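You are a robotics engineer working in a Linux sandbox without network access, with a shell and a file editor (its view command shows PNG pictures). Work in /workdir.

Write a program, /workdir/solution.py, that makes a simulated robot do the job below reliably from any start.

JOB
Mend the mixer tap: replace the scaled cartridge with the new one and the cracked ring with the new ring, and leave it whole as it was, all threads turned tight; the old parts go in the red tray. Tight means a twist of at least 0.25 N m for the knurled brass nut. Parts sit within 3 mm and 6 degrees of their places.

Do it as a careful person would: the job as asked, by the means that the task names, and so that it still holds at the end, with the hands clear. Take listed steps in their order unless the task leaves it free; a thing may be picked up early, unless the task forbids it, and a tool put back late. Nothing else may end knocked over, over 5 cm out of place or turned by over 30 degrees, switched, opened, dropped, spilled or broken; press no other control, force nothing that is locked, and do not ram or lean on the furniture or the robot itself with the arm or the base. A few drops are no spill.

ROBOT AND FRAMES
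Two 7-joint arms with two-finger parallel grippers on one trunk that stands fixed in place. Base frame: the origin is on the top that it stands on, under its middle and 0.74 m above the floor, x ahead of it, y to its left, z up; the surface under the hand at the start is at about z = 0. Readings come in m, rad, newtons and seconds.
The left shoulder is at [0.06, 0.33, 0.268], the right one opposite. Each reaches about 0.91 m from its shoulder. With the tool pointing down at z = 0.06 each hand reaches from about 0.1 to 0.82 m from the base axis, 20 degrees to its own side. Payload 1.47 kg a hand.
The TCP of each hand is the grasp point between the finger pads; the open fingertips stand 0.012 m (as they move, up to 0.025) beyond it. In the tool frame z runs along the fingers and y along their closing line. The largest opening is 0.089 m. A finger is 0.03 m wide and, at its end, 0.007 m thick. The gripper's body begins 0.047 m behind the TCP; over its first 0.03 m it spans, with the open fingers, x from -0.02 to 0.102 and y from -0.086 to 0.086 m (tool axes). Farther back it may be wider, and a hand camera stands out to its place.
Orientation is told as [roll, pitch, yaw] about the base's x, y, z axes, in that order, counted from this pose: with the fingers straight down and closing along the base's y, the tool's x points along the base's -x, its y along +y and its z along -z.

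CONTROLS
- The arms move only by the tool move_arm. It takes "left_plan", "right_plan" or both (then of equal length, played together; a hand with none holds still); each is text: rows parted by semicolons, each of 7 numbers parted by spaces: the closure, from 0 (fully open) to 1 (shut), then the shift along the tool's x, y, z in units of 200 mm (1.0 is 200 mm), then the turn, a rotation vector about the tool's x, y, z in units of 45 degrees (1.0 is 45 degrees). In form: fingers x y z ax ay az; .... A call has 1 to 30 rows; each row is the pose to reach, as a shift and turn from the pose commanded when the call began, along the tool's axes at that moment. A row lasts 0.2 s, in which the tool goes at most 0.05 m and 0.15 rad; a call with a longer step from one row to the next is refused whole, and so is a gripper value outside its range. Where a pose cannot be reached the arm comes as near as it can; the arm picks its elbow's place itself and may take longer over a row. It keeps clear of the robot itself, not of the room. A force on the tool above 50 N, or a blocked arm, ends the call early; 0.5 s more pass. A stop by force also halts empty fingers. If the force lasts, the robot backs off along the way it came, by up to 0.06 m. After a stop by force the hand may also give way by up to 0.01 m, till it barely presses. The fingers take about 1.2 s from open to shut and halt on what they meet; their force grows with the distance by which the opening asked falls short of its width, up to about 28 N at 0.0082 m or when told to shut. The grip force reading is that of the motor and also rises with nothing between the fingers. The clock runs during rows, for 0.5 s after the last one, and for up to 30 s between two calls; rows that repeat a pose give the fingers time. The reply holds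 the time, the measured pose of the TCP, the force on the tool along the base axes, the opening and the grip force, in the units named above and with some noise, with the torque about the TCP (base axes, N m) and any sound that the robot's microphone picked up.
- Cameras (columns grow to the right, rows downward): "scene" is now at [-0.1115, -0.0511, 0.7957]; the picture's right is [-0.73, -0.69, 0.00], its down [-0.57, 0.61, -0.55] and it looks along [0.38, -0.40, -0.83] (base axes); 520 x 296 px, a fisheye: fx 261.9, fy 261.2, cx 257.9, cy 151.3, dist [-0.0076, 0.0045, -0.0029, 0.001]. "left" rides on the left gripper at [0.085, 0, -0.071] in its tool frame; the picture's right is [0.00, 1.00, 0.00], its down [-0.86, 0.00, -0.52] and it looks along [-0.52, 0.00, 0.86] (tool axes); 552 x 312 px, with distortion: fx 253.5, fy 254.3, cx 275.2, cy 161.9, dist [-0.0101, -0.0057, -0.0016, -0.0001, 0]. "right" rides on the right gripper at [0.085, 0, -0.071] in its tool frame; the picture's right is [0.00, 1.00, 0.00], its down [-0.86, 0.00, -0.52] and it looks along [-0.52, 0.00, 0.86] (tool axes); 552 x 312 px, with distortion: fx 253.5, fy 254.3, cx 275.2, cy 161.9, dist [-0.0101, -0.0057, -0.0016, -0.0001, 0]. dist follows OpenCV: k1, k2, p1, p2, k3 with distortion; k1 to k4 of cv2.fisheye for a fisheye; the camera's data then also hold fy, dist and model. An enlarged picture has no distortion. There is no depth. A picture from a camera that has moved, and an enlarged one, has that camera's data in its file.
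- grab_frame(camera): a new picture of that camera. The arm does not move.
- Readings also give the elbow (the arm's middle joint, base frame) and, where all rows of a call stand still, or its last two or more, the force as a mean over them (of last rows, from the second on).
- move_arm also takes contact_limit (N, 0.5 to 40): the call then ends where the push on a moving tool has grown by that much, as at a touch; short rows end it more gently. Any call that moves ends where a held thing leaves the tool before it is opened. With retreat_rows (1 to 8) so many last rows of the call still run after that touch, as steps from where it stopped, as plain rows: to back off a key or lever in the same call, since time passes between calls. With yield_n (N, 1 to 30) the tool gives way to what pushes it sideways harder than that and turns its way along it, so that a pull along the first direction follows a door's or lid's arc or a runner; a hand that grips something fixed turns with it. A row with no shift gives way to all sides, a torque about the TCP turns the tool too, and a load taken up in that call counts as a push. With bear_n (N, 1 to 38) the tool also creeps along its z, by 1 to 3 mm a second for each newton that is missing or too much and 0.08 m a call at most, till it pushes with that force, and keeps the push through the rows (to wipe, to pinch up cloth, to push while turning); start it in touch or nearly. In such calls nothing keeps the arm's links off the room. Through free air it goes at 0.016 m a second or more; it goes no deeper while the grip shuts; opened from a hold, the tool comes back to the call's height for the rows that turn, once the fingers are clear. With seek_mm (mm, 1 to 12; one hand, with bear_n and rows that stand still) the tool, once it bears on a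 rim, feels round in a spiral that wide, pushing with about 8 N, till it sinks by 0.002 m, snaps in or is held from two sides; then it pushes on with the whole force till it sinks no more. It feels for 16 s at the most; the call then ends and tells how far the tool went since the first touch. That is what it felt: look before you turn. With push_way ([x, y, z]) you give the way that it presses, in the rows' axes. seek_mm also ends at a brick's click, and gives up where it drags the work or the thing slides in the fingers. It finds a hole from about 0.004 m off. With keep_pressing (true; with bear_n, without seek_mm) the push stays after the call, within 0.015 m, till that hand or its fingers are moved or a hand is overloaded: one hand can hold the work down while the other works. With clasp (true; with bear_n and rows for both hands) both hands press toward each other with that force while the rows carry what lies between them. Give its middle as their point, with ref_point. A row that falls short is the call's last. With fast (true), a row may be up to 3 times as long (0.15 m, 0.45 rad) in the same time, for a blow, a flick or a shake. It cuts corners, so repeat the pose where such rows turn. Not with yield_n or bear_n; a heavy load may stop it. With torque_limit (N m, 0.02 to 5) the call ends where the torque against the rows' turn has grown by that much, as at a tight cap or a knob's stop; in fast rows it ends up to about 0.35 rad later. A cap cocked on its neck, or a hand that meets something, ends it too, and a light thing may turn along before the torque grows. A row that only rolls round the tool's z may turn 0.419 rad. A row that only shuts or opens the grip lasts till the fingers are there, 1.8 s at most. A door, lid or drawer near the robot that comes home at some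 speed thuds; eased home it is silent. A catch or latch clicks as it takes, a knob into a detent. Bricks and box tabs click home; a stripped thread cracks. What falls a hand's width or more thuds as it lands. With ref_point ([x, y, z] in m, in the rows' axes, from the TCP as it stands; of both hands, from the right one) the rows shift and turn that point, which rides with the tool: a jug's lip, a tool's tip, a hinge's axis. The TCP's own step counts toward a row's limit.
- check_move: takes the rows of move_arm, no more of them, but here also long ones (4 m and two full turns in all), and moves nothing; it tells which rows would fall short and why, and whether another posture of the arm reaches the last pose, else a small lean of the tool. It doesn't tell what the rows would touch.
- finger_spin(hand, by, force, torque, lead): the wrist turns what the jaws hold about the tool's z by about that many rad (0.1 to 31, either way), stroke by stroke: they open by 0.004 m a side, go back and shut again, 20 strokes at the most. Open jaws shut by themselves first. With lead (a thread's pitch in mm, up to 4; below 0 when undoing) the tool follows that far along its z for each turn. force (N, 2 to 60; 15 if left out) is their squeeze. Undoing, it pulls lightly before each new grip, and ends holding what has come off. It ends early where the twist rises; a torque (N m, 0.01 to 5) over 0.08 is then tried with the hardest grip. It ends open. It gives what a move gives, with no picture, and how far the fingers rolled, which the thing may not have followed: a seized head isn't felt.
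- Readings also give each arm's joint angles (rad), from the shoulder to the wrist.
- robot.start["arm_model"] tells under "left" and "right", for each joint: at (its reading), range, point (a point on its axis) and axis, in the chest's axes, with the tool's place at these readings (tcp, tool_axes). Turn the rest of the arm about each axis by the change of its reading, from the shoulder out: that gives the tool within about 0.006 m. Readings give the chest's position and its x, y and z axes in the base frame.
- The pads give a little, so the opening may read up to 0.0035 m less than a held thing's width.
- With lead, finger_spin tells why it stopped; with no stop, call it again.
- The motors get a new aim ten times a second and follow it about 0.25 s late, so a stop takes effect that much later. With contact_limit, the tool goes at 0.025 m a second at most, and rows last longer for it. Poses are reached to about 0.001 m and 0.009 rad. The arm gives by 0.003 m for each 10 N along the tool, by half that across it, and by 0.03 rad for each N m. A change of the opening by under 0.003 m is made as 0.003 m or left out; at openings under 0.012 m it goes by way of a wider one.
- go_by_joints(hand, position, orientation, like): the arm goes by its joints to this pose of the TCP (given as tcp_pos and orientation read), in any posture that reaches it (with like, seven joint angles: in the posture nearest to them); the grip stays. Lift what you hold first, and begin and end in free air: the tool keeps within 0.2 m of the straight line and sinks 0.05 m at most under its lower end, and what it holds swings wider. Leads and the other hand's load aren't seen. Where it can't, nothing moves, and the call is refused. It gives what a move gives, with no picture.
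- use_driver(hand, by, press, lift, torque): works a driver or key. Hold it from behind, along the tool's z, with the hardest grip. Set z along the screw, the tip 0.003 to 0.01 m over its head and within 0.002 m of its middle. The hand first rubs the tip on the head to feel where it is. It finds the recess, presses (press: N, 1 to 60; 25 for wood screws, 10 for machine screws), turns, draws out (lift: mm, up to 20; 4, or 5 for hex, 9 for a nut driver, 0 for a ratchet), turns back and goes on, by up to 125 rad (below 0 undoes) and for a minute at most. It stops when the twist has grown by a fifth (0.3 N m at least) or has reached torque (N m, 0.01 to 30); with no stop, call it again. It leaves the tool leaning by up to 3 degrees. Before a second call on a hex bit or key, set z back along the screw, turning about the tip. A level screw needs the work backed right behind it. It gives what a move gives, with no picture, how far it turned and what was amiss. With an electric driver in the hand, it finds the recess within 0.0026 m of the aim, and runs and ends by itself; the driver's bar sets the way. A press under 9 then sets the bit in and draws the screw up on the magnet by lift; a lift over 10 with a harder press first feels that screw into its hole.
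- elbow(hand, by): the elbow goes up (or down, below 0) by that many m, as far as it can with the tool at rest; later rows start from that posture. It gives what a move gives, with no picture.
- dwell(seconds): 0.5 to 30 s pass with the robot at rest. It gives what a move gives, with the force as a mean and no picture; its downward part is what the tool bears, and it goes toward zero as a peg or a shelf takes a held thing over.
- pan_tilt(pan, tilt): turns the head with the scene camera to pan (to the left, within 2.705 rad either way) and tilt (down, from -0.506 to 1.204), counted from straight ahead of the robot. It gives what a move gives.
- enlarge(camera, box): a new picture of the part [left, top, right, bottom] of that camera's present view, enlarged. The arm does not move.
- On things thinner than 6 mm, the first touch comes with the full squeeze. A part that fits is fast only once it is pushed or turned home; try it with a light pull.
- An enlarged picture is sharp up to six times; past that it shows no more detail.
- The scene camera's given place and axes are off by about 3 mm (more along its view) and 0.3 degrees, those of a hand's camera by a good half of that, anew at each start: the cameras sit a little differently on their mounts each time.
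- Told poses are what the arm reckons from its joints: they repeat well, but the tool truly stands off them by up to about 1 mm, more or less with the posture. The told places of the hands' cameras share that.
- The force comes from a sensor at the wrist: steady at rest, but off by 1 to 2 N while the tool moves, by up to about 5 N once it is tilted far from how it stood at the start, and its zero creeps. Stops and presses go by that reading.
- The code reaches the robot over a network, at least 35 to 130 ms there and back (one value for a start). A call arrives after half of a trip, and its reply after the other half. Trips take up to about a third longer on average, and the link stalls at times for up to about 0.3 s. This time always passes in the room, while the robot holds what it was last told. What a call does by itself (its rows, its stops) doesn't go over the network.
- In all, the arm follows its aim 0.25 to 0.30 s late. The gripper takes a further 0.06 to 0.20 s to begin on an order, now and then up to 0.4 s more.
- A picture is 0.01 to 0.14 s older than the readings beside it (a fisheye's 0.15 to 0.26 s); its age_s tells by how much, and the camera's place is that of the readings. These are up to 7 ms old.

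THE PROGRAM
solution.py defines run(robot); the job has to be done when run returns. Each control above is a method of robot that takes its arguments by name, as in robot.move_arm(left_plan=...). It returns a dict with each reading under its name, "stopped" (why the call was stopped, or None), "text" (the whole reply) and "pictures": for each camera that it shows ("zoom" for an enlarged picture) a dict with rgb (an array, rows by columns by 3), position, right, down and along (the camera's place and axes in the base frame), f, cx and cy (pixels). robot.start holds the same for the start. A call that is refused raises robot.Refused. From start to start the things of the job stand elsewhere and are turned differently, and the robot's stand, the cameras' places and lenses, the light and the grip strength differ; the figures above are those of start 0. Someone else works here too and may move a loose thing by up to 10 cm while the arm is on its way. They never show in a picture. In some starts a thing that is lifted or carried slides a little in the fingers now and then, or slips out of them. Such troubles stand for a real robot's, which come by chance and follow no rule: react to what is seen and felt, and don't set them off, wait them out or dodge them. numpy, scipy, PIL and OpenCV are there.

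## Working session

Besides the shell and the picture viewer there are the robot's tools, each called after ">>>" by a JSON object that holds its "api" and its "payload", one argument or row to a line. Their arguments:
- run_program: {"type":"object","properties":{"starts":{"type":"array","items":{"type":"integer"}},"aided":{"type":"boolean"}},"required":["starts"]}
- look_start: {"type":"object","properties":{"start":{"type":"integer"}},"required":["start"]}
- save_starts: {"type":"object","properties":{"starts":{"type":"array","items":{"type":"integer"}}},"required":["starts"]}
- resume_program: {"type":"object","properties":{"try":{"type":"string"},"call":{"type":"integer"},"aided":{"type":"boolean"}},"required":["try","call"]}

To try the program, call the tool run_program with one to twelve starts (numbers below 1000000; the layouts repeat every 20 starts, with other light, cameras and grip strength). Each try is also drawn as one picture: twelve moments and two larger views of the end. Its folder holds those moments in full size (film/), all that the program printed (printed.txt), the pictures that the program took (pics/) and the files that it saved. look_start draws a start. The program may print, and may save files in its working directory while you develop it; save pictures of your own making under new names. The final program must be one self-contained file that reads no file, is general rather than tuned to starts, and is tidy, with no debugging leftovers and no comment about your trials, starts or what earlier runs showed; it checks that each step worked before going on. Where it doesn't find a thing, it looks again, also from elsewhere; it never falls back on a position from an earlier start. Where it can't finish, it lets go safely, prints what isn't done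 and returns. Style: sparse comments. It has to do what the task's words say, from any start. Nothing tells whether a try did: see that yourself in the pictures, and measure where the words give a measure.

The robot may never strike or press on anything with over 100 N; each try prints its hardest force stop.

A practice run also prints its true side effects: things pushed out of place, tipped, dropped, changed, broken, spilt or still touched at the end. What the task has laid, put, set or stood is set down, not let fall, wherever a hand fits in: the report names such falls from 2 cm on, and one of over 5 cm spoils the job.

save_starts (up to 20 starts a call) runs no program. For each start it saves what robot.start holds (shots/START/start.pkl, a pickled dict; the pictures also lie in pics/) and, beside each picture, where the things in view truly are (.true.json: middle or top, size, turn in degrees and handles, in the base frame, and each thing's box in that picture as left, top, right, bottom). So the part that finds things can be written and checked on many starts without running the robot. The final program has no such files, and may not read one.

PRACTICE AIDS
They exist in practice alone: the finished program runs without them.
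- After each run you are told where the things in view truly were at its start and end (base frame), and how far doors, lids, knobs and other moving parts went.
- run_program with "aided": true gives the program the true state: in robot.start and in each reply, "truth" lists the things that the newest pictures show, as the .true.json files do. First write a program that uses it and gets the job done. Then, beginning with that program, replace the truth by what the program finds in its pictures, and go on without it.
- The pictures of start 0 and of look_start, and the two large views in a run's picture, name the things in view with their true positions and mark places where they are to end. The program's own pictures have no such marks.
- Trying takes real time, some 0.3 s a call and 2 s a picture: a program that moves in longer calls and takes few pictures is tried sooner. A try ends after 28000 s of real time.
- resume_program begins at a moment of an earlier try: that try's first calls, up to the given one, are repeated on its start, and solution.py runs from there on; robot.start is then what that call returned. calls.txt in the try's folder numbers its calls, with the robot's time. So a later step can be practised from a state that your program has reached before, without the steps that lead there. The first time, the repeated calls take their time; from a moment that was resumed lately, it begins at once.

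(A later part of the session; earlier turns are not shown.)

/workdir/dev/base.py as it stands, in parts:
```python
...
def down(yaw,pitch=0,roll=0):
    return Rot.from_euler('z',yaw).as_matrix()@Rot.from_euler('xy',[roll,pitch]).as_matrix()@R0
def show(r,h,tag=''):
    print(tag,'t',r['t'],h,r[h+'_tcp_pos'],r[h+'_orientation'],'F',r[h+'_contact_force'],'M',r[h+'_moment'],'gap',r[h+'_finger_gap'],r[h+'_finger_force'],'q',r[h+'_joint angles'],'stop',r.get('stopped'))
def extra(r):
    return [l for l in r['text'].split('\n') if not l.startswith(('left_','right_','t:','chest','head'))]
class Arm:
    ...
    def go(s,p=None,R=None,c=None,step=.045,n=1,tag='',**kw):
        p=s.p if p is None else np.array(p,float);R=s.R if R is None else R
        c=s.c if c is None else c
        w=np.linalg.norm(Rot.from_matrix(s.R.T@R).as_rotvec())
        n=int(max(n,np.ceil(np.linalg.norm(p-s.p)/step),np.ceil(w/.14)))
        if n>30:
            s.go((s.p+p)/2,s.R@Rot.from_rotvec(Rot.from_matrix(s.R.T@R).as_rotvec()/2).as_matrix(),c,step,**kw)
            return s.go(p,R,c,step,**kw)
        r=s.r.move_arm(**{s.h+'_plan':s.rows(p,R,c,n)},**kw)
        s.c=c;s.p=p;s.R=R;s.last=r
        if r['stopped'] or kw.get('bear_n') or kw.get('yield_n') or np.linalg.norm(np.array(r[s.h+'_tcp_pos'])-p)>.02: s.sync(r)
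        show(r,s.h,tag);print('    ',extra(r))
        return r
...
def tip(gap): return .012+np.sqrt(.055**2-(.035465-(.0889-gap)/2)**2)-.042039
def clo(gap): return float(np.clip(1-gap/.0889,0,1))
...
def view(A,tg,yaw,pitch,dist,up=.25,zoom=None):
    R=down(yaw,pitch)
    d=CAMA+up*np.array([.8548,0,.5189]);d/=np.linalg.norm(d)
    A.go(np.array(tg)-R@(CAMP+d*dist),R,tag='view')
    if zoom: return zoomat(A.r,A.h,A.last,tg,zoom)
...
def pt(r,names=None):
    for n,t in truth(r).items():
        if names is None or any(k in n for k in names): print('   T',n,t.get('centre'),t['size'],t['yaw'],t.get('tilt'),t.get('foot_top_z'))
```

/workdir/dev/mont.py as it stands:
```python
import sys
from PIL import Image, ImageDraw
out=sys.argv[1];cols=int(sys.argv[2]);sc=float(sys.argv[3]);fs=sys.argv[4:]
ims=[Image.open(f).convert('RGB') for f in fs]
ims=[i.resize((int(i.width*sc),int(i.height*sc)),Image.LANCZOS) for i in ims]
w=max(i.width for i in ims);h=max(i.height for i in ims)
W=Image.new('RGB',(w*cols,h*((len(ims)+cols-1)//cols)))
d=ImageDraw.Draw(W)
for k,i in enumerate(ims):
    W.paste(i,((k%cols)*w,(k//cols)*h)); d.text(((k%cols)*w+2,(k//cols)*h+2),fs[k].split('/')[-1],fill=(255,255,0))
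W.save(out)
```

```bash
cd /workdir/runs/004_start1; grep -v "joints allow" printed.txt | cut -c1-170 | head -50; ls pics; cd pics; python3 /workdir/dev/mont.py /workdir/pics/m.png 3 1 *zoom.png
```

```text
 t 1.5 right [0.3593, -0.3006, 0.3902] [0.002, 0.0, 0.0] F [-0.1, 0.2, 0.1] M [-0.03, -0.01, 0.0] gap 0.0887 0.1 q [0.866, -0.682, -0.476, 2.079, -0.293, 1.681, -2.691] s
 t 2.7 left [0.3001, 0.3003, 0.3303] [-0.002, -0.007, 0.003] F [-0.1, -0.2, -0.1] M [0.04, -0.01, -0.01] gap 0.0887 0.1 q [1.229, -1.117, -0.564, 2.368, -0.518, 1.782, -2
 t 6.0 left [0.2001, 0.2305, 0.0601] [0.0, -0.004, 0.004] F [-0.1, 0.3, -0.1] M [-0.03, 0.0, -0.01] gap 0.0887 0.1 q [1.342, -1.546, -1.234, 3.166, -1.237, 1.538, -1.773]
 t 7.5 left [0.2, 0.2297, 0.0603] [0.0, -0.004, 0.004] F [-0.1, -0.4, 0.1] M [0.05, 0.0, 0.0] gap 0.0887 0.0 q [1.353, -1.543, -1.236, 3.163, -1.239, 1.534, -1.766] stop 
 t 8.5 left [0.2009, 0.2288, 0.0351] [0.0, 0.007, 0.002] F [0.0, 0.0, 0.2] M [-0.01, 0.02, 0.0] gap 0.0887 0.0 q [1.393, -1.871, -1.58, 3.159, -1.567, 1.873, -1.728] stop
touch 0.088900 0.012084 t 9.5 left [0.2011, 0.2289, 0.0316] [0.004, 0.007, 0.001] F [0.2, -0.1, -0.1] M [0.01, 0.04, 0.0] gap 0.0887 0.0 q [1.391, -1.808, -1.581, 3.159, 
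 t 10.4 left [0.1998, 0.2299, 0.0498] [-0.005, -0.004, 0.002] F [0.0, 0.1, -0.1] M [0.0, 0.02, -0.01] gap 0.0887 0.1 q [1.393, -1.808, -1.435, 3.166, -1.433, 1.799, -1.72
 t 11.8 left [0.1997, 0.2298, 0.0497] [-0.005, -0.004, 0.0] F [0.0, -0.1, 0.1] M [0.01, 0.02, 0.0] gap 0.0599 0.1 q [1.393, -1.808, -1.435, 3.166, -1.433, 1.799, -1.724] 
 t 12.7 left [0.2018, 0.2288, 0.0343] [0.004, -0.002, 0.0] F [-0.2, -0.2, 0.2] M [0.03, -0.01, -0.01] gap 0.0599 0.0 q [1.396, -1.861, -1.58, 3.163, -1.576, 1.864, -1.724
touch 0.060000 0.020809 t 13.7 left [0.2022, 0.2289, 0.0319] [0.002, 0.005, 0.0] F [-0.2, -0.1, 0.3] M [0.02, -0.02, -0.01] gap 0.0599 0.1 q [1.393, -1.784, -1.569, 3.157
 t 14.5 left [0.1994, 0.2301, 0.0501] [0.002, -0.003, 0.0] F [0.0, -0.2, -0.1] M [0.03, 0.02, 0.0] gap 0.0599 0.1 q [1.407, -1.812, -1.431, 3.163, -1.431, 1.808, -1.714] 
 t 15.7 left [0.1993, 0.2301, 0.0499] [0.002, -0.003, 0.0] F [0.0, -0.2, -0.1] M [0.03, 0.02, -0.01] gap 0.038 0.1 q [1.407, -1.81, -1.431, 3.163, -1.431, 1.808, -1.714] 
 t 16.6 left [0.2012, 0.2288, 0.0343] [0.0, 0.005, 0.0] F [-0.3, -0.1, 0.2] M [0.02, -0.05, 0.0] gap 0.038 0.2 q [1.391, -1.854, -1.58, 3.161, -1.569, 1.855, -1.731] stop
touch 0.038000 0.024041 t 17.6 left [0.2011, 0.2284, 0.0317] [0.004, 0.005, 0.0] F [0.0, 0.0, 0.4] M [0.0, 0.02, 0.0] gap 0.038 0.0 q [1.395, -1.745, -1.555, 3.161, -1.54
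 t 18.4 left [0.2002, 0.2301, 0.0497] [-0.002, 0.0, 0.001] F [0.2, 0.0, -0.3] M [0.01, 0.04, 0.0] gap 0.038 0.2 q [1.401, -1.789, -1.426, 3.159, -1.421, 1.785, -1.721] st
 t 19.6 left [0.2002, 0.23, 0.0497] [-0.002, 0.0, 0.001] F [0.3, -0.1, -0.3] M [0.02, 0.06, 0.0] gap 0.018 0.0 q [1.401, -1.789, -1.426, 3.159, -1.422, 1.784, -1.721] sto
 t 20.6 left [0.2017, 0.2293, 0.0342] [0.004, 0.003, 0.0] F [0.1, 0.0, 0.3] M [-0.01, 0.02, 0.0] gap 0.018 0.1 q [1.396, -1.848, -1.578, 3.159, -1.571, 1.854, -1.726] sto
touch 0.018000 0.024961 t 21.6 left [0.2019, 0.2289, 0.0314] [0.005, 0.003, 0.0] F [-0.1, 0.1, -0.2] M [-0.01, 0.0, -0.01] gap 0.018 0.0 q [1.395, -1.782, -1.573, 3.159, 
 t 22.4 left [0.1999, 0.2303, 0.0499] [-0.005, 0.002, 0.0] F [0.2, 0.0, -0.2] M [0.0, 0.04, -0.01] gap 0.018 0.1 q [1.393, -1.799, -1.431, 3.161, -1.424, 1.791, -1.728] s
 t 24.3 left [0.3, 0.2601, 0.2502] [-0.005, 0.003, 0.002] F [-0.1, 0.0, -0.2] M [0.0, -0.01, -0.02] gap 0.0884 0.0 q [1.74, -1.503, -0.766, 2.529, -0.829, 1.932, -1.84] s
view t 26.1 left [0.2379, 0.2252, 0.2419] [-0.134, -0.382, -0.595] F [0.0, 0.2, 0.2] M [-0.01, 0.02, 0.0] gap 0.0884 0.0 q [1.578, -1.943, -0.546, 2.904, -0.803, 1.777, -
 t 27.4 left [0.2381, 0.2252, 0.3428] [-0.134, -0.379, -0.596] F [0.4, 0.1, 0.0] M [0.0, 0.07, -0.01] gap 0.0884 0.0 q [1.628, -1.606, -0.365, 2.599, -0.607, 1.744, -2.41
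 t 29.2 left [0.2029, 0.114, 0.2503] [0.002, 0.005, 0.004] F [0.3, -0.3, 0.2] M [0.05, 0.05, -0.01] gap 0.0884 0.1 q [1.67, -0.904, -0.511, 2.594, -0.394, 1.403, -1.731] 
 t 32.5 left [0.2026, 0.1143, 0.2202] [0.005, -0.002, 1.855] F [0.4, 0.2, 0.1] M [-0.01, 0.05, 0.0] gap 0.0605 0.1 q [1.175, -0.773, -0.162, 2.693, -0.115, 1.22, -0.188] 
 t 33.5 left [0.202, 0.1143, 0.1617] [0.007, -0.003, 1.855] F [-0.2, 0.0, 0.5] M [0.01, -0.03, 0.0] gap 0.0605 0.1 q [1.182, -0.707, -0.197, 2.829, -0.143, 1.019, -0.18] 
grip t 35.1 left [0.2026, 0.1146, 0.1618] [0.004, -0.002, 1.852] F [3.4, 0.5, 0.0] M [0.04, -0.02, 0.0] gap 0.038 28.0 q [1.18, -0.709, -0.197, 2.831, -0.147, 1.018, -0.1
pull t 35.9 left [0.2026, 0.1146, 0.1618] [0.004, -0.002, 1.852] F [5.6, -2.9, -7.1] M [-0.04, -0.07, 0.01] gap 0.038 27.8 q [1.18, -0.709, -0.197, 2.831, -0.147, 1.018, 
   T mixer tap body [0.219, 0.055, 0.054] [0.214, 0.12, 0.107] -74.0 0 [0.0, 0.107]
   T chrome lever [0.212, 0.08, 0.147] [0.108, 0.038, 0.028] -74.0 0 [0.133, 0.161]
pull t 36.7 left [0.2021, 0.1151, 0.1615] [0.004, -0.003, 1.855] F [4.3, -3.1, -12.1] M [-0.12, -0.04, 0.12] gap 0.038 27.6 q [1.18, -0.71, -0.194, 2.831, -0.145, 1.021, 
   T mixer tap body [0.219, 0.055, 0.054] [0.214, 0.12, 0.107] -74.0 0 [0.0, 0.107]
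   T chrome lever [0.211, 0.081, 0.147] [0.108, 0.038, 0.028] -74.0 0 [0.133, 0.161]
pull t 37.5 left [0.2018, 0.1141, 0.1703] [0.003, -0.001, 1.852] F [-0.2, 0.0, -0.6] M [0.06, 0.0, -0.01] gap 0.038 27.9 q [1.182, -0.723, -0.19, 2.812, -0.141, 1.051, -0
   T mixer tap body [0.218, 0.055, 0.054] [0.214, 0.12, 0.107] -74.0 0 [0.0, 0.107]
   T chrome lever [0.211, 0.08, 0.156] [0.108, 0.038, 0.028] -74.0 0 [0.142, 0.17]
pull t 38.3 left [0.2019, 0.1142, 0.1734] [0.003, -0.001, 1.852] F [0.2, -0.2, -0.7] M [0.04, 0.04, 0.0] gap 0.038 27.7 q [1.182, -0.728, -0.188, 2.805, -0.14, 1.061, -0.
   T mixer tap body [0.218, 0.055, 0.054] [0.214, 0.12, 0.107] -74.0 0 [0.0, 0.107]
   T chrome lever [0.211, 0.08, 0.159] [0.108, 0.038, 0.028] -74.0 0 [0.145, 0.174]
pull t 39.1 left [0.2019, 0.1143, 0.1761] [0.003, -0.001, 1.852] F [0.1, 0.2, -1.1] M [-0.02, 0.03, -0.01] gap 0.038 28.4 q [1.182, -0.731, -0.187, 2.8, -0.138, 1.072, -0
   T mixer tap body [0.218, 0.055, 0.054] [0.214, 0.12, 0.107] -74.0 0 [0.0, 0.107]
   T chrome lever [0.211, 0.08, 0.162] [0.108, 0.038, 0.028] -74.0 0 [0.148, 0.176]
pull t 39.9 left [0.2018, 0.1141, 0.1791] [0.003, -0.001, 1.852] F [0.3, -0.2, -0.8] M [0.05, 0.05, -0.01] gap 0.038 27.8 q [1.182, -0.735, -0.185, 2.793, -0.136, 1.082, 
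   T mixer tap body [0.218, 0.055, 0.054] [0.214, 0.12, 0.107] -74.0 0 [0.0, 0.107]
   T chrome lever [0.211, 0.08, 0.165] [0.108, 0.038, 0.028] -74.0 0 [0.151, 0.179]
pull t 40.7 left [0.2018, 0.1141, 0.1826] [0.003, -0.001, 1.852] F [-0.1, -0.3, -0.5] M [0.05, 0.01, -0.01] gap 0.038 27.8 q [1.182, -0.74, -0.183, 2.786, -0.136, 1.093, 
   T mixer tap body [0.218, 0.055, 0.054] [0.214, 0.12, 0.107] -74.0 0 [0.0, 0.107]
   T chrome lever [0.211, 0.08, 0.168] [0.108, 0.038, 0.028] -74.0 0 [0.154, 0.182]
pull t 41.5 left [0.2021, 0.1139, 0.1857] [0.003, -0.001, 1.852] F [-0.1, -0.1, -0.6] M [0.01, -0.01, 0.0] gap 0.038 27.6 q [1.182, -0.744, -0.182, 2.777, -0.134, 1.105, 
   T mixer tap body [0.218, 0.055, 0.054] [0.214, 0.12, 0.107] -74.0 0 [0.0, 0.107]
   T chrome lever [0.211, 0.08, 0.171] [0.108, 0.038, 0.028] -74.0 0 [0.157, 0.186]
000_left.json
000_left.png
000_right.json
000_right.png
000_scene.json
000_scene.png
003_zoom.json
003_zoom.png
004_zoom.json
004_zoom.png
005_zoom.json
005_zoom.png
006_zoom.json
006_zoom.png
007_zoom.json
007_zoom.png
031_zoom.json
031_zoom.png
048_left.json
048_left.png
049_zoom.json
049_zoom.png
```

View /workdir/pics/m.png

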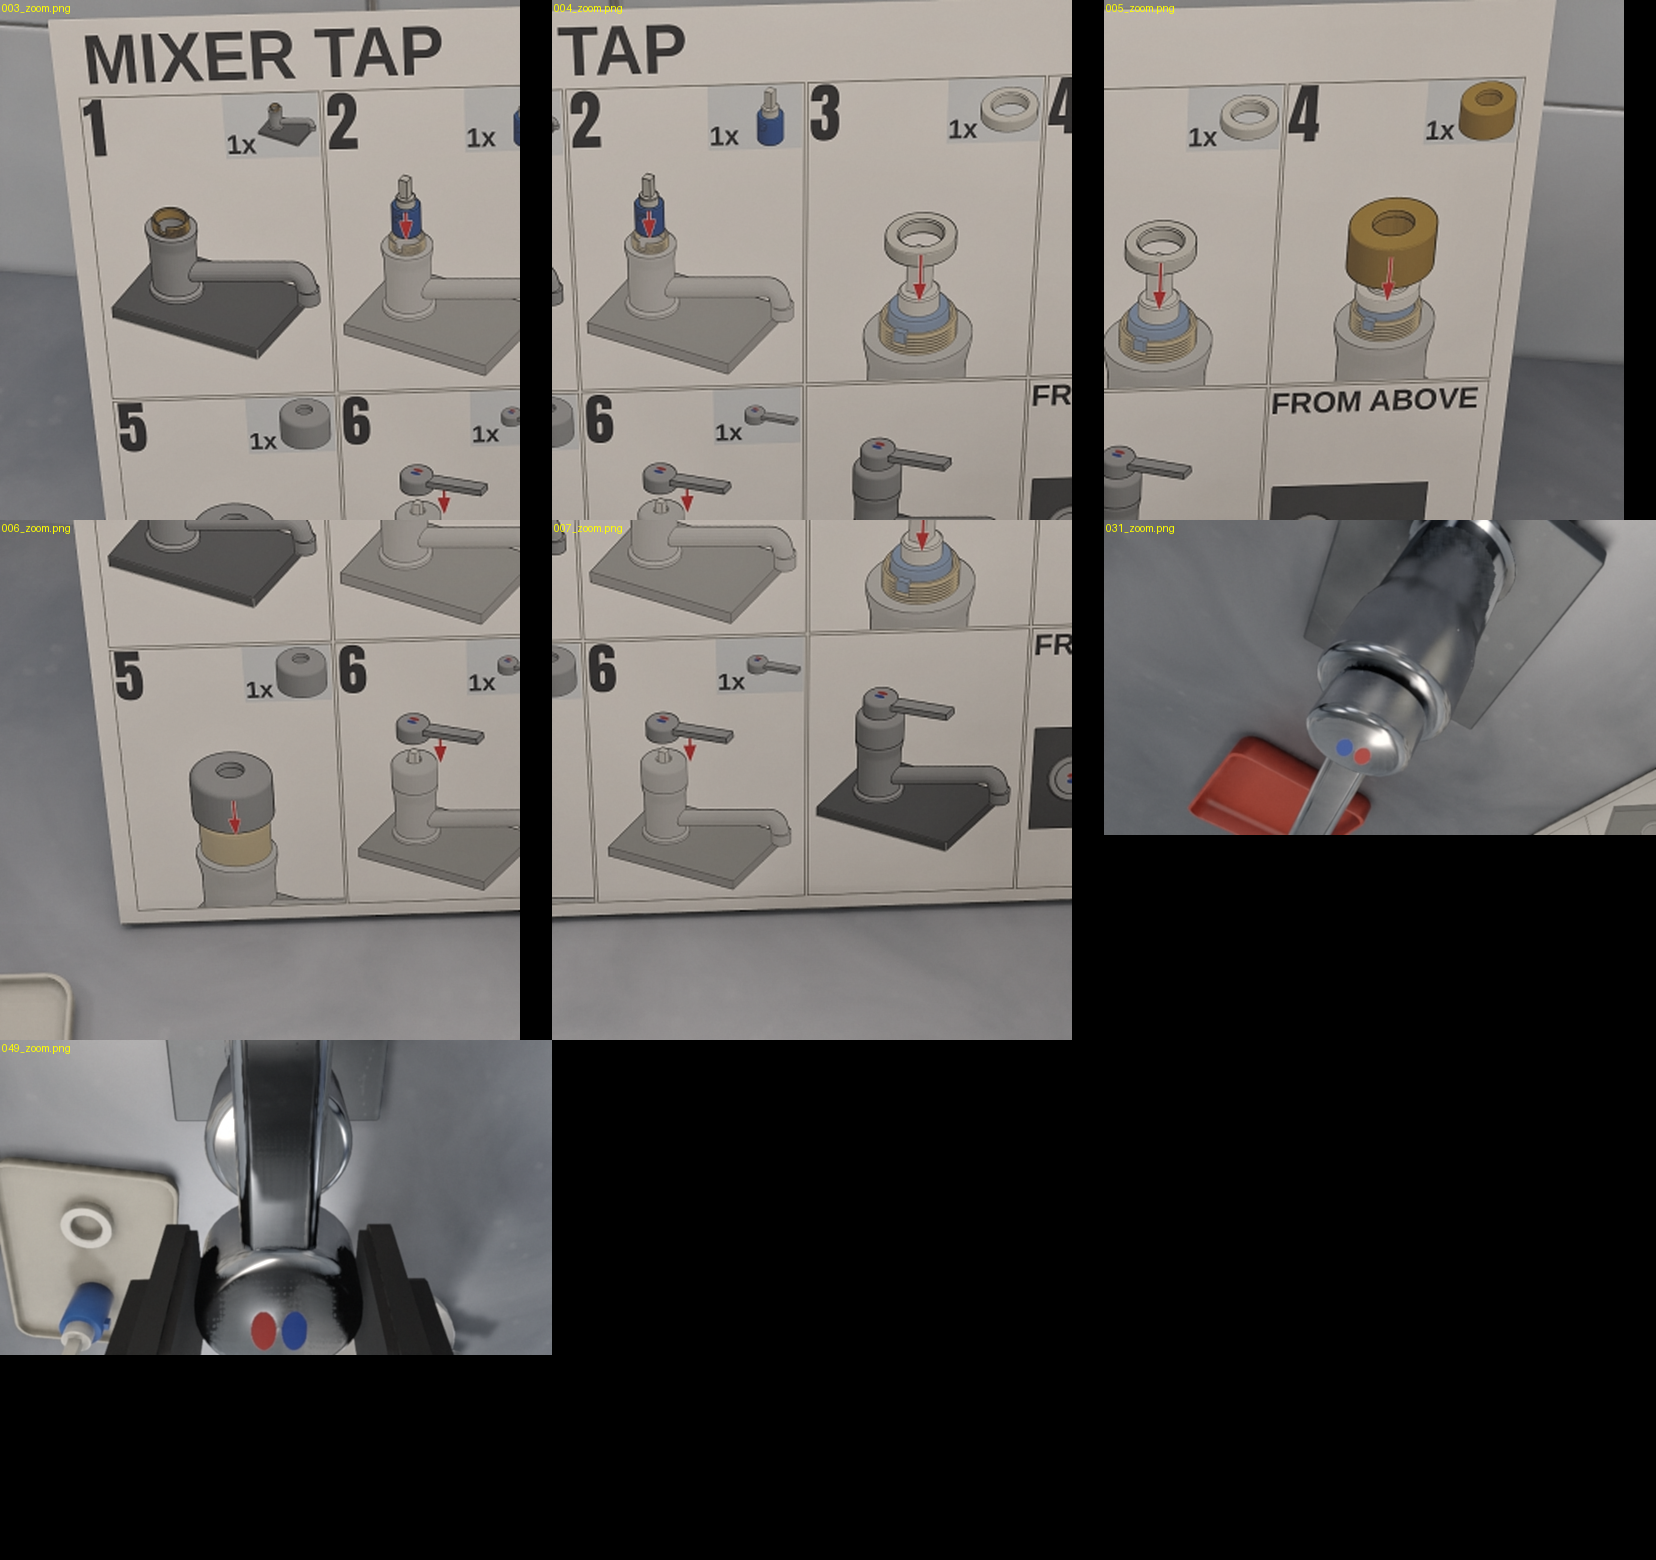

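```bash
cd /workdir; tail -3 runs/004_start1/calls.txt; sed -i "s/        show(r,s.h,tag);print('    ',extra(r))/        show(r,s.h,tag);e=[x for x in extra(r) if 'joints allow' not in x]\n        if e: print('    ',e)/" dev/base.py
cat > dev/e3.py <<'E'
def run(robot):
    L=Arm(robot,'left');L.c=1
    ax=np.array([.2013,.1145,0]);ty=np.radians(-74)
    L.go([.33,.12,.215])
    L.go([.33,.12,.045])
    r=L.go([.33,.12,.02],contact_limit=3,n=8,tag='set');pt(r,['lever'])
    r=L.go(c=clo(.06));pt(r,['lever'])
    r=L.go([.33,.12,.2]);pt(r,['lever'])
    L.go([ax[0],ax[1],.2],c=clo(.075))
    robot.enlarge(camera='left',box=[180,100,370,210])
    L.go([ax[0],ax[1],.127])
    L.go(c=1,tag='grip')
    for k in range(4):
        r=L.go(L.p+[0,0,.003],tag='pull');pt(r,['cover','body'])
    r=L.go([ax[0],ax[1],.2],tag='pull');pt(r)
    robot.enlarge(camera='left',box=[180,100,370,210])
    L.go([.3,.195,.2])
    L.go([.3,.195,.05])
    r=L.go([.3,.195,.02],contact_limit=3,n=8,tag='set');pt(r,['cover'])
    r=L.go(c=clo(.075));pt(r,['cover'])
    r=L.go([.3,.195,.2]);pt(r,['cover'])
    r=L.go([ax[0],ax[1],.2]);pt(r)
    robot.enlarge(camera='left',box=[180,100,370,210])
    view(L,[ax[0],ax[1],.115],ty+np.pi,-.7,.2,zoom=120)
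E
cat dev/base.py dev/e3.py > solution.py
```

```text
41 42.3 s move_arm
42 42.4 s grab_frame
43 42.4 s enlarge
```

>>> {"api": "resume_program", "payload": {
  "try": "004_start1",
  "call": 41,
  "aided": true
}}

```text
start 1: the program ran to its end; ended at 70 s after 24 calls; force stops 0; side effects: none; picture: runs/005_start1/film.png
truly, at the start (base frame, m): mixer tap body middle [0.219, 0.055, 0.054], turned -74.0 degrees; new cartridge middle [0.279, 0.34, 0.037], turned -82.0 degrees; new ring middle [0.291, 0.271, 0.008], turned -82.0 degrees; chrome cover middle [0.202, 0.114, 0.113], turned -74.0 degrees; chrome lever middle [0.212, 0.08, 0.147], turned -74.0 degrees; scrap tray top [0.266, -0.251, 0.004], turned -85.0 degrees; parts tray middle [0.286, 0.306, 0.006], turned -82.0 degrees; leaflet middle [0.514, 0.026, 0.133], turned -82.0 degrees; red tray middle [0.266, -0.251, 0.013], turned -85.0 degrees
truly, at the end (base frame, m): mixer tap body middle [0.218, 0.055, 0.054], turned -74.0 degrees; new cartridge middle [0.279, 0.34, 0.037], turned -82.0 degrees; new ring middle [0.291, 0.271, 0.008], turned -82.0 degrees; knurled brass nut middle [0.201, 0.115, 0.111], turned -74.0 degrees; chrome cover middle [0.3, 0.195, 0.018], turned -74.0 degrees; chrome lever middle [0.338, 0.085, 0.014], turned -74.0 degrees; scaled cartridge middle [0.2, 0.115, 0.111], turned -74.0 degrees; cracked ring middle [0.201, 0.115, 0.116], turned -74.0 degrees; scrap tray top [0.266, -0.251, 0.004], turned -85.0 degrees; leaflet middle [0.514, 0.026, 0.133], turned -82.0 degrees; parts tray middle [0.286, 0.306, 0.006], turned -82.0 degrees; red tray middle [0.266, -0.251, 0.013], turned -85.0 degrees
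[1.007, -0.309, -0.586, 2.918, -0.349, 0.511, -0.541] stop None
set t 64.7 left [0.3007, 0.1954, 0.0324] [0.003, -0.002, 1.85] F [0.0, -0.2, 0.0] M [0.02, 0.0, 0.0] gap 0.0536 27.5 q [1.035, -0.218, -0.611, 2.925, -0.309, 0.417, -0.571] stop stopped in row 7 (left hand): the force on the tool changed by as much as was asked; the commanded pose now lies on the row's line, as far along as the tool got
     ["stopped in row 7 (left hand): the force on the tool changed by as much as was asked; the commanded pose now lies on the row's line, as far along as the tool got"]
   T chrome cover [0.3, 0.195, 0.018] [0.054, 0.054, 0.036] -74.0 0 [0.0, 0.036]
 t 65.9 left [0.3007, 0.1955, 0.0324] [0.003, -0.002, 1.85] F [-0.2, -0.2, -0.2] M [0.03, -0.02, 0.01] gap 0.0756 0.2 q [1.035, -0.218, -0.611, 2.925, -0.309, 0.417, -0.571] stop None
   T chrome cover [0.3, 0.195, 0.018] [0.054, 0.054, 0.036] -74.0 0 [0.0, 0.036]
 t 67.3 left [0.2999, 0.1955, 0.2004] [0.0, 0.002, 1.85] F [0.2, -0.4, 0.1] M [0.06, 0.04, 0.01] gap 0.0756 0.1 q [0.97, -0.737, -0.412, 2.697, -0.297, 1.154, -0.51] stop None
   T chrome cover [0.3, 0.195, 0.018] [0.054, 0.054, 0.036] -74.0 0 [0.0, 0.036]
 t 68.5 left [0.2011, 0.1147, 0.2004] [-0.002, -0.003, 1.85] F [-0.1, -0.1, 0.1] M [0.02, 0.0, -0.01] gap 0.0756 0.0 q [1.127, -0.757, -0.122, 2.745, -0.094, 1.154, -0.213] stop None
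   T mixer tap body [0.218, 0.055, 0.054] [0.214, 0.12, 0.107] -74.0 0 [0.0, 0.107]
   T new cartridge [0.279, 0.34, 0.037] [0.03, 0.033, 0.066] -82.0 0 [0.004, 0.07]
   T new ring [0.291, 0.271, 0.008] [0.034, 0.034, 0.008] -82.0 0 [0.004, 0.012]
   T knurled brass nut [0.201, 0.115, 0.111] [0.046, 0.046, 0.026] -74.0 0 [0.098, 0.124]
   T chrome cover [0.3, 0.195, 0.018] [0.054, 0.054, 0.036] -74.0 0 [0.0, 0.036]
   T chrome lever [0.338, 0.085, 0.014] [0.108, 0.038, 0.028] -74.0 0 [0.0, 0.028]
   T scaled cartridge [0.2, 0.115, 0.111] [0.03, 0.033, 0.066] -74.0 0 [0.078, 0.144]
   T cracked ring [0.201, 0.115, 0.116] [0.034, 0.034, 0.008] -74.0 0 [0.112, 0.12]
   T scrap tray None [0.154, 0.114] -85.0 None None
   T parts tray [0.286, 0.306, 0.006] [0.16, 0.12, 0.011] -82.0 0 [0.0, 0.011]
   T leaflet [0.514, 0.026, 0.133] [0.42, 0.193, 0.265] -82.0 0 [0.0, 0.265]
   T red tray [0.266, -0.251, 0.013] [0.16, 0.12, 0.025] -85.0 0 [0.0, 0.025]
view t 70.2 left [0.2167, 0.0586, 0.2235] [0.007, -0.698, 1.845] F [-0.1, -0.3, 0.0] M [0.03, 0.01, -0.04] gap 0.0756 0.0 q [1.161, 0.07, -0.03, 2.0, -0.101, 1.763, -0.148] stop None
```

```bash
cd /workdir/runs/005_start1; grep -v "joints allow" printed.txt | sed 's/ q \[.*\] stop/ stop/' | cut -c1-170 | head -24; ls pics | tail -5; tail -2 calls.txt; cd pics; python3 /workdir/dev/mont.py /workdir/pics/m.png 3 1 $(ls *zoom.png | tail -4)
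```

```text
 t 44.3 left [0.3289, 0.119, 0.2148] [0.004, -0.002, 1.852] F [-0.1, -0.2, -0.9] M [0.04, 0.0, 0.0] gap 0.038 28.2 stop None
 t 45.7 left [0.3292, 0.1194, 0.0445] [0.004, -0.002, 1.852] F [-0.2, -0.1, -0.6] M [0.03, -0.01, 0.0] gap 0.038 28.0 stop None
set t 47.7 left [0.3295, 0.1192, 0.0283] [0.004, -0.002, 1.852] F [-0.1, 0.3, 0.7] M [0.02, 0.01, 0.0] gap 0.038 27.6 stop stopped in row 8 (left hand): the force on the 
     ["stopped in row 8 (left hand): the force on the tool changed by as much as was asked; the commanded pose now lies on the row's line, as far along as the tool got"]
   T chrome lever [0.338, 0.085, 0.014] [0.108, 0.038, 0.028] -74.0 0 [0.0, 0.028]
 t 49.7 left [0.3296, 0.1192, 0.0283] [0.004, -0.002, 1.852] F [0.1, -0.2, 0.1] M [0.04, 0.02, 0.0] gap 0.0599 0.0 stop None
   T chrome lever [0.338, 0.085, 0.014] [0.108, 0.038, 0.028] -74.0 0 [0.0, 0.028]
 t 51.1 left [0.3299, 0.12, 0.2005] [0.002, 0.002, 1.852] F [-0.1, -0.1, 0.2] M [0.02, 0.0, -0.01] gap 0.0599 0.1 stop None
   T chrome lever [0.338, 0.085, 0.014] [0.108, 0.038, 0.028] -74.0 0 [0.0, 0.028]
 t 52.5 left [0.2015, 0.1153, 0.2004] [0.0, 0.0, 1.852] F [-0.1, 0.3, -0.1] M [-0.04, 0.01, 0.0] gap 0.0749 0.1 stop None
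 t 53.5 left [0.2011, 0.1152, 0.1277] [0.003, -0.002, 1.852] F [0.1, -0.6, 0.4] M [0.09, 0.02, 0.01] gap 0.0749 0.1 stop None
grip t 55.7 left [0.2015, 0.1156, 0.1278] [0.002, -0.002, 1.852] F [-0.5, 0.9, 2.7] M [0.1, 0.01, 0.01] gap 0.0536 27.2 stop None
pull t 56.5 left [0.2015, 0.1156, 0.1278] [0.002, 0.0, 1.852] F [2.0, -2.9, -4.9] M [0.06, -0.02, 0.01] gap 0.0536 27.2 stop None
   T mixer tap body [0.218, 0.055, 0.054] [0.214, 0.12, 0.107] -74.0 0 [0.0, 0.107]
   T chrome cover [0.201, 0.115, 0.113] [0.054, 0.054, 0.036] -74.0 0 [0.095, 0.131]
pull t 57.3 left [0.2014, 0.1158, 0.1326] [0.003, -0.002, 1.85] F [-0.1, -0.1, -0.4] M [0.02, -0.01, -0.01] gap 0.0536 27.3 stop None
     ['heard: pop']
   T mixer tap body [0.218, 0.055, 0.054] [0.214, 0.12, 0.107] -74.0 0 [0.0, 0.107]
   T chrome cover [0.201, 0.115, 0.118] [0.054, 0.054, 0.036] -74.0 0 [0.1, 0.136]
pull t 58.1 left [0.2018, 0.1153, 0.1359] [0.003, 0.0, 1.85] F [-0.3, -0.2, -0.6] M [0.04, -0.03, 0.0] gap 0.0536 27.6 stop None
   T mixer tap body [0.218, 0.055, 0.054] [0.214, 0.12, 0.107] -74.0 0 [0.0, 0.107]
   T chrome cover [0.201, 0.115, 0.121] [0.054, 0.054, 0.036] -74.0 0 [0.103, 0.139]
pull t 58.9 left [0.2015, 0.1148, 0.1392] [0.003, 0.0, 1.85] F [-0.4, -0.3, -0.2] M [0.03, -0.05, -0.01] gap 0.0536 27.4 stop None
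   T mixer tap body [0.218, 0.055, 0.054] [0.214, 0.12, 0.107] -74.0 0 [0.0, 0.107]
066_zoom.png
075_zoom.json
075_zoom.png
077_zoom.json
077_zoom.png
64 70.2 s move_arm
65 70.2 s enlarge
```

View /workdir/pics/m.png

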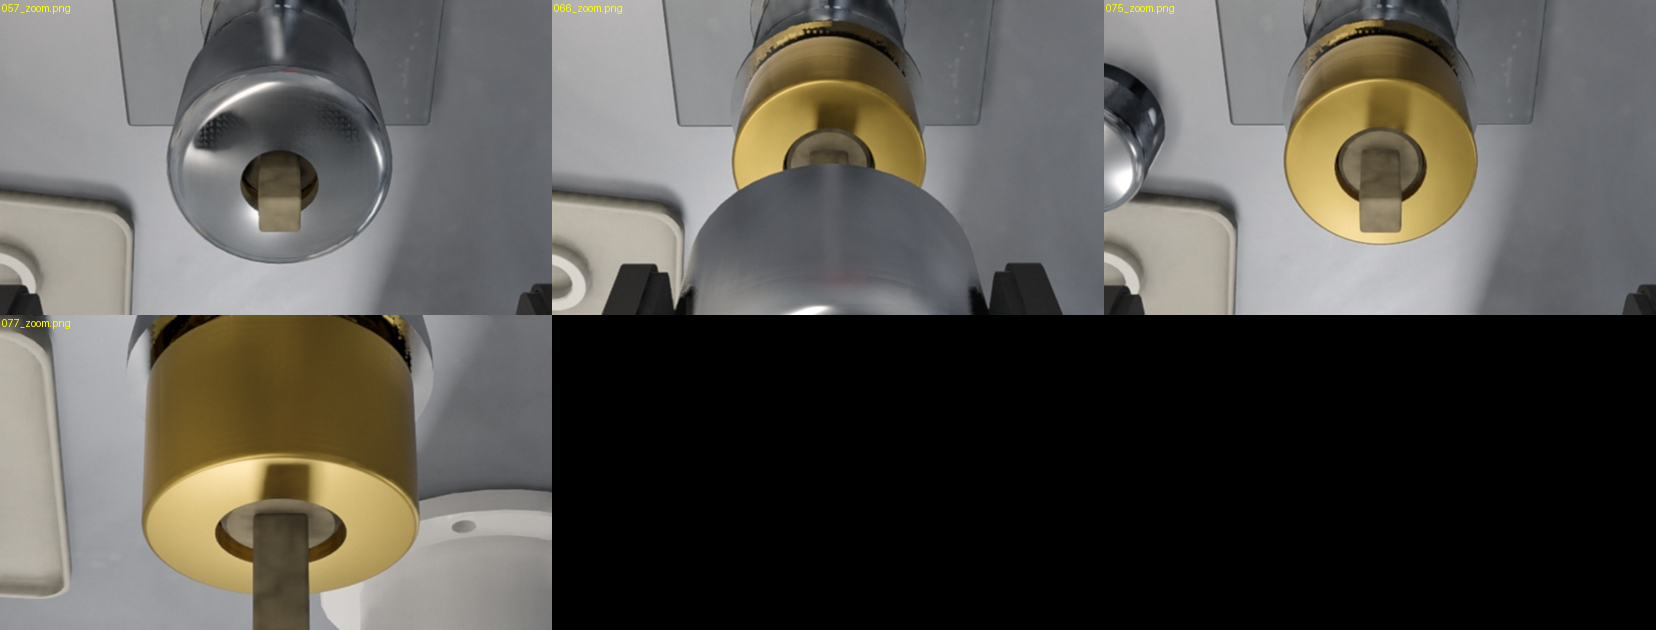

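```bash
cd /workdir; sed -i "s/'q',r\[h+'_joint angles'\],'stop',r.get('stopped'))/'q7',r[h+'_joint angles'][6],'STOP' if r.get('stopped') else '')/" dev/base.py
cat > dev/e4.py <<'E'
def run(robot):
    L=Arm(robot,'left');L.c=clo(.075)
    ax=np.array([.2013,.1148,0]);ty=np.radians(-74)
    L.go([ax[0],ax[1],.2],down(ty+np.pi),c=clo(.06))
    L.go([ax[0],ax[1],.126])
    for k in range(8):
        r=robot.finger_spin(hand='left',by=-3.14,lead=-2,force=25)
        show(r,'left','spin');print(extra(r));pt(r,['nut','body'])
        r=robot.grab_frame(camera='left');pt(r,['nut','body'])
        if r['left_finger_force']>5: break
E
cat dev/base.py dev/e4.py > solution.py
```

```text
(no output)
```

>>> {"api": "resume_program", "payload": {
  "try": "005_start1",
  "call": 63,
  "aided": true
}}

```text
start 1: the program crashed; ended at 82 s after 4 calls; force stops 0; side effects: none; picture: runs/006_start1/film.png
truly, at the start (base frame, m): mixer tap body middle [0.219, 0.055, 0.054], turned -74.0 degrees; new cartridge middle [0.279, 0.34, 0.037], turned -82.0 degrees; new ring middle [0.291, 0.271, 0.008], turned -82.0 degrees; chrome cover middle [0.202, 0.114, 0.113], turned -74.0 degrees; chrome lever middle [0.212, 0.08, 0.147], turned -74.0 degrees; scrap tray top [0.266, -0.251, 0.004], turned -85.0 degrees; parts tray middle [0.286, 0.306, 0.006], turned -82.0 degrees; leaflet middle [0.514, 0.026, 0.133], turned -82.0 degrees; red tray middle [0.266, -0.251, 0.013], turned -85.0 degrees
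truly, at the end (base frame, m): mixer tap body middle [0.218, 0.055, 0.054], turned -74.0 degrees; new cartridge middle [0.279, 0.34, 0.037], turned -82.0 degrees; new ring middle [0.291, 0.271, 0.008], turned -82.0 degrees; knurled brass nut middle [0.201, 0.115, 0.112], turned 106.0 degrees; chrome cover middle [0.3, 0.195, 0.018], turned -74.0 degrees; chrome lever middle [0.338, 0.085, 0.014], turned -74.0 degrees; scaled cartridge middle [0.2, 0.115, 0.111], turned -74.0 degrees; cracked ring middle [0.201, 0.115, 0.116], turned -74.0 degrees; scrap tray top [0.266, -0.251, 0.004], turned -85.0 degrees; parts tray middle [0.286, 0.306, 0.006], turned -82.0 degrees; leaflet middle [0.514, 0.026, 0.133], turned -82.0 degrees; red tray middle [0.266, -0.251, 0.013], turned -85.0 degrees
 t 69.9 left [0.2014, 0.1147, 0.2003] [0.002, -0.002, 1.85] F [-0.3, -0.3, 0.1] M [0.07, -0.02, -0.02] gap 0.0596 0.1 q7 -0.216 
 t 70.9 left [0.2014, 0.1144, 0.1265] [0.004, -0.004, 1.85] F [0.3, -0.5, 0.5] M [0.07, 0.04, 0.01] gap 0.0596 0.1 q7 -0.208 
spin t 82.1 left [0.202, 0.1156, 0.1275] [-0.012, -0.004, -1.293] F [0.0, -0.2, 0.1] M [0.02, 0.01, -0.01] gap 0.0684 0.0 q7 2.48 
['fingers rolled: -3.142', 'strokes: 2']
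   T mixer tap body [0.218, 0.055, 0.054] [0.214, 0.12, 0.107] -74.0 0 [0.0, 0.107]
   T knurled brass nut [0.201, 0.115, 0.112] [0.046, 0.046, 0.026] 106.0 0 [0.099, 0.125]
   T mixer tap body [0.218, 0.055, 0.054] [0.214, 0.12, 0.107] -74.0 0 [0.0, 0.107]
   T knurled brass nut [0.201, 0.115, 0.112] [0.046, 0.046, 0.026] 106.0 0 [0.099, 0.125]
Traceback (most recent call last):
  File "solution.py", line 65, in run
    if r['left_finger_force']>5: break
       ~^^^^^^^^^^^^^^^^^^^^^
KeyError: 'left_finger_force'
```

```bash
cd /workdir; cat > dev/e4.py <<'E'
def run(robot):
    L=Arm(robot,'left');L.c=clo(.075)
    ax=np.array([.2013,.1148,0]);ty=np.radians(-74)
    L.go([ax[0],ax[1],.2],down(ty+np.pi),c=clo(.06))
    L.go([ax[0],ax[1],.126])
    for k in range(4):
        r=robot.finger_spin(hand='left',by=-12.56,lead=-2,force=25)
        show(r,'left','spin');print(extra(r),r['left_joint angles']);pt(r,['nut','body'])
        if r['left_finger_force']>5: break
    print(r.keys())
E
cat dev/base.py dev/e4.py > solution.py
```

```text
(no output)
```

>>> {"api": "resume_program", "payload": {
  "try": "005_start1",
  "call": 63,
  "aided": true
}}

```text
start 1: the program ran to its end; ended at 174 s after 4 calls; force stops 0; side effects: mixer nut is still touched; picture: runs/007_start1/film.png
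truly, at the start (base frame, m): mixer tap body middle [0.219, 0.055, 0.054], turned -74.0 degrees; new cartridge middle [0.279, 0.34, 0.037], turned -82.0 degrees; new ring middle [0.291, 0.271, 0.008], turned -82.0 degrees; chrome cover middle [0.202, 0.114, 0.113], turned -74.0 degrees; chrome lever middle [0.212, 0.08, 0.147], turned -74.0 degrees; scrap tray top [0.266, -0.251, 0.004], turned -85.0 degrees; parts tray middle [0.286, 0.306, 0.006], turned -82.0 degrees; leaflet middle [0.514, 0.026, 0.133], turned -82.0 degrees; red tray middle [0.266, -0.251, 0.013], turned -85.0 degrees
truly, at the end (base frame, m): mixer tap body middle [0.218, 0.055, 0.054], turned -74.0 degrees; new ring middle [0.291, 0.271, 0.008], turned -82.0 degrees; knurled brass nut middle [0.201, 0.115, 0.122], turned 146.0 degrees; chrome cover middle [0.3, 0.195, 0.018], turned -74.0 degrees; chrome lever middle [0.338, 0.085, 0.014], turned -74.0 degrees; scaled cartridge middle [0.2, 0.115, 0.111], turned -74.0 degrees; cracked ring middle [0.201, 0.115, 0.116], turned -74.0 degrees; scrap tray top [0.266, -0.251, 0.004], turned -85.0 degrees; parts tray middle [0.286, 0.306, 0.006], turned -82.0 degrees; leaflet middle [0.514, 0.026, 0.133], turned -82.0 degrees; red tray middle [0.266, -0.251, 0.013], turned -85.0 degrees
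 t 69.9 left [0.2013, 0.1148, 0.2005] [0.002, -0.002, 1.85] F [-0.3, -0.3, 0.1] M [0.07, -0.02, -0.02] gap 0.0596 0.1 q7 -0.216 
 t 70.9 left [0.2009, 0.1149, 0.1261] [0.007, -0.002, 1.85] F [-0.1, -0.1, 0.2] M [0.03, -0.01, -0.01] gap 0.0596 0.0 q7 -0.211 
spin t 126.1 left [0.202, 0.1151, 0.1295] [0.0, -0.007, -1.288] F [0.2, -0.1, 0.3] M [0.01, 0.03, 0.0] gap 0.0684 0.0 q7 2.34 
['fingers rolled: -12.566', 'strokes: 5'] [0.274, -0.833, 0.756, 2.866, 0.632, 1.04, 2.34]
   T mixer tap body [0.218, 0.055, 0.054] [0.214, 0.12, 0.107] -74.0 0 [0.0, 0.107]
   T knurled brass nut [0.201, 0.115, 0.115] [0.046, 0.046, 0.026] -75.0 0 [0.102, 0.128]
spin t 173.9 left [0.2009, 0.1158, 0.1378] [0.0, -0.005, -0.583] F [0.2, -0.2, -0.7] M [0.03, 0.04, 0.0] gap 0.0461 27.1 q7 2.934 STOP
['fingers rolled: -10.123', 'strokes: 4', 'stopped: it has come off its thread and is still held'] [0.124, -0.976, 0.873, 2.836, 0.754, 1.18, 2.934]
   T mixer tap body [0.218, 0.055, 0.054] [0.214, 0.12, 0.107] -74.0 0 [0.0, 0.107]
   T knurled brass nut [0.201, 0.115, 0.122] [0.046, 0.046, 0.026] 146.0 1 [0.109, 0.135]
dict_keys(['stopped', 'text', 't', 'left_tcp_pos', 'left_orientation', 'left_contact_force', 'left_moment', 'left_finger_gap', 'left_finger_force', 'left_joint angles', 'left_elbow', 'right_tcp_pos', 'right_orientation', 'right_contact_force', 'right_moment', 'right_finger_gap', 'right_finger_force', 'right_joint angles', 'right_elbow', 'chest position', 'chest axes', 'head pan, tilt', 'fingers rolled', 'strokes', 'truth', 'pictures'])
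```

```bash
cd /workdir; cat > dev/e5.py <<'E'
def run(robot):
    L=Arm(robot,'left');L.c=1
    ax=np.array([.2013,.1148,0]);ty=np.radians(-74)
    L.go([ax[0],ax[1],.2])
    L.go(R=down(.6));L.go(R=down(ty+np.pi))
    robot.enlarge(camera='left',box=[180,130,370,240])
    L.go([.37,.195,.2])
    L.go([.37,.195,.045])
    r=L.go([.37,.195,.02],contact_limit=3,n=8,tag='set');pt(r,['nut'])
    r=L.go(c=clo(.065));pt(r,['nut'])
    r=L.go([.37,.195,.2]);pt(r,['nut'])
    r=L.go([ax[0],ax[1],.2]);pt(r,['ring','cart'])
    robot.enlarge(camera='left',box=[220,120,330,182])
    L.go(R=down(ty+np.pi/2))
    view(L,[ax[0],ax[1],.115],ty+np.pi/2+.3,-.6,.18,zoom=140)
    L.go([ax[0],ax[1],.2],down(ty+np.pi/2))
    L.go([ax[0],ax[1],.2],down(ty+np.pi),c=clo(.05))
    L.go([ax[0],ax[1],.1135+tip(.034)])
    r=L.go(c=1,tag='grip');pt(r,['cracked'])
    for k in range(3):
        r=L.go(L.p+[0,0,.003],tag='pull');pt(r,['cracked','scaled'])
    r=L.go([ax[0],ax[1],.2]);pt(r,['cracked','scaled'])
    robot.enlarge(camera='left',box=[180,130,370,240])
    L.go([.27,-.23,.2]);L.go([.27,-.23,.04])
    r=L.go([.27,-.23,.02],contact_limit=3,n=8,tag='set');pt(r,['cracked'])
    r=L.go(c=clo(.05));pt(r,['cracked'])
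    L.go([.27,-.23,.2])
    L.go([ax[0],ax[1],.2],c=clo(.035))
    robot.enlarge(camera='left',box=[220,120,330,182])
    L.go([ax[0],ax[1],.127+.025])
    r=L.go(c=1,tag='grip');pt(r,['scaled'])
    for k in range(5):
        r=L.go(L.p+[0,0,.003],tag='pull');pt(r,['body','scaled'])
    r=L.go([ax[0],ax[1],.22]);pt(r,['cracked','scaled'])
    robot.enlarge(camera='left',box=[180,100,370,210])
    L.go([.27,-.19,.22]);L.go([.27,-.19,.09])
    r=L.go([.27,-.19,.07],contact_limit=3,n=8,tag='set');pt(r,['scaled'])
    r=L.go(c=clo(.035));pt(r,['scaled'])
    L.go([.27,-.19,.2])
    robot.grab_frame(camera='left')
    L.go([ax[0],ax[1],.17],c=clo(.06))
    robot.enlarge(camera='left',box=[220,125,330,187])
    L.go(R=down(ty+np.pi/2))
    view(L,[ax[0],ax[1],.105],ty+np.pi/2+.3,-.6,.18,zoom=140)
    L.go([ax[0],ax[1],.2],down(ty+np.pi/2))
E
cat dev/base.py dev/e5.py > solution.py
```

```text
(no output)
```

>>> {"api": "resume_program", "payload": {
  "try": "007_start1",
  "call": 67,
  "aided": true
}}

```text
start 1: the program ran to its end; ended at 216 s after 51 calls; force stops 0; side effects: mixer old cartridge was dropped, not set down; picture: runs/008_start1/film.png
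truly, at the start (base frame, m): mixer tap body middle [0.219, 0.055, 0.054], turned -74.0 degrees; new cartridge middle [0.279, 0.34, 0.037], turned -82.0 degrees; new ring middle [0.291, 0.271, 0.008], turned -82.0 degrees; chrome cover middle [0.202, 0.114, 0.113], turned -74.0 degrees; chrome lever middle [0.212, 0.08, 0.147], turned -74.0 degrees; scrap tray top [0.266, -0.251, 0.004], turned -85.0 degrees; parts tray middle [0.286, 0.306, 0.006], turned -82.0 degrees; leaflet middle [0.514, 0.026, 0.133], turned -82.0 degrees; red tray middle [0.266, -0.251, 0.013], turned -85.0 degrees
truly, at the end (base frame, m): mixer tap body middle [0.217, 0.058, 0.054], turned -76.0 degrees; new cartridge middle [0.279, 0.34, 0.037], turned -82.0 degrees; new ring middle [0.291, 0.271, 0.008], turned -82.0 degrees; knurled brass nut middle [0.205, 0.19, 0.013], turned -134.0 degrees; chrome cover middle [0.3, 0.195, 0.018], turned -74.0 degrees; chrome lever middle [0.338, 0.085, 0.014], turned -74.0 degrees; scaled cartridge middle [0.174, 0.288, 0.014], turned -5.0 degrees; cracked ring middle [0.208, 0.188, 0.015], turned 131.0 degrees; scrap tray top [0.266, -0.251, 0.004], turned -85.0 degrees; parts tray middle [0.286, 0.306, 0.006], turned -82.0 degrees; leaflet middle [0.514, 0.026, 0.133], turned -82.0 degrees; red tray middle [0.266, -0.251, 0.013], turned -85.0 degrees
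-84.0 1 [0.133, 0.199]
   T cracked ring [0.202, 0.115, 0.171] [0.034, 0.034, 0.008] -85.0 1 [0.167, 0.175]
 t 208.0 left [0.2019, 0.1148, 0.2039] [0.002, -0.026, 0.085] F [-0.1, -1.0, -1.3] M [0.15, -0.01, 0.0] gap 0.0092 27.8 q7 3.06 
     ["left hand out of reach, approached as far as the arm can: row 1 (row 1: the arm would meet the robot's body; short by 0.045 m and 0.0 rad)"]
 t 208.8 left [0.2019, 0.1148, 0.2039] [0.002, -0.026, 0.085] F [-0.1, -1.0, -1.3] M [0.15, 0.0, 0.01] gap 0.0092 27.9 q7 3.06 
     ["left hand out of reach, approached as far as the arm can: row 1 (row 1: the arm would meet the robot's body; short by 0.042 m and 0.0 rad)"]
set t 209.6 left [0.2019, 0.1148, 0.2039] [0.002, -0.026, 0.085] F [-0.1, -1.0, -1.3] M [0.16, -0.01, 0.0] gap 0.0092 28.5 q7 3.06 
     ["left hand out of reach, approached as far as the arm can: row 1 (row 1: the arm would meet the robot's body; short by 0.042 m and 0.0 rad)"]
   T scaled cartridge [0.2, 0.115, 0.166] [0.03, 0.033, 0.066] -84.0 1 [0.133, 0.199]
 t 210.8 left [0.2019, 0.1148, 0.2039] [0.002, -0.026, 0.085] F [-0.1, -1.0, 0.1] M [0.16, 0.0, 0.0] gap 0.0347 0.1 q7 3.06 
     ['heard: thud']
   T scaled cartridge [0.194, 0.279, 0.021] [0.03, 0.033, 0.066] 170.0 86 [-0.004, 0.046]
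 t 211.6 left [0.2019, 0.1148, 0.2039] [0.002, -0.026, 0.085] F [-0.1, -1.1, 0.1] M [0.17, 0.0, 0.0] gap 0.0347 0.1 q7 3.06 
     ["left hand out of reach, approached as far as the arm can: row 1 (row 1: the arm would meet the robot's body; short by 0.045 m and 0.0 rad)"]
 t 213.0 left [0.2008, 0.1145, 0.1696] [0.002, -0.026, 0.085] F [0.2, -0.3, 0.2] M [0.05, 0.05, 0.0] gap 0.0599 0.0 q7 3.063 
 t 213.9 left [0.2008, 0.1144, 0.1696] [0.002, -0.026, 0.085] F [0.2, -0.2, 0.2] M [0.04, 0.02, 0.0] gap 0.0599 0.1 q7 3.063 
     ["left hand out of reach, approached as far as the arm can: row 1 (row 1: the arm would meet the robot's body; short by 0.0 m and 0.087 rad)"]
view t 214.7 left [0.2008, 0.1144, 0.1696] [0.002, -0.026, 0.085] F [0.2, -0.2, 0.1] M [0.04, 0.03, 0.0] gap 0.0599 0.1 q7 3.063 
     ['left hand out of reach, approached as far as the arm can: row 1 (row 1: joint 2, 7 at its end (1 is at the shoulder); short by 0.009 m and 0.14 rad)']
 t 215.5 left [0.2008, 0.1144, 0.1696] [0.002, -0.026, 0.085] F [0.2, -0.2, 0.1] M [0.04, 0.04, 0.0] gap 0.0599 0.1 q7 3.063 
     ["left hand out of reach, approached as far as the arm can: row 1 (row 1: the arm would meet the robot's body; short by 0.015 m and 0.105 rad)"]
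```

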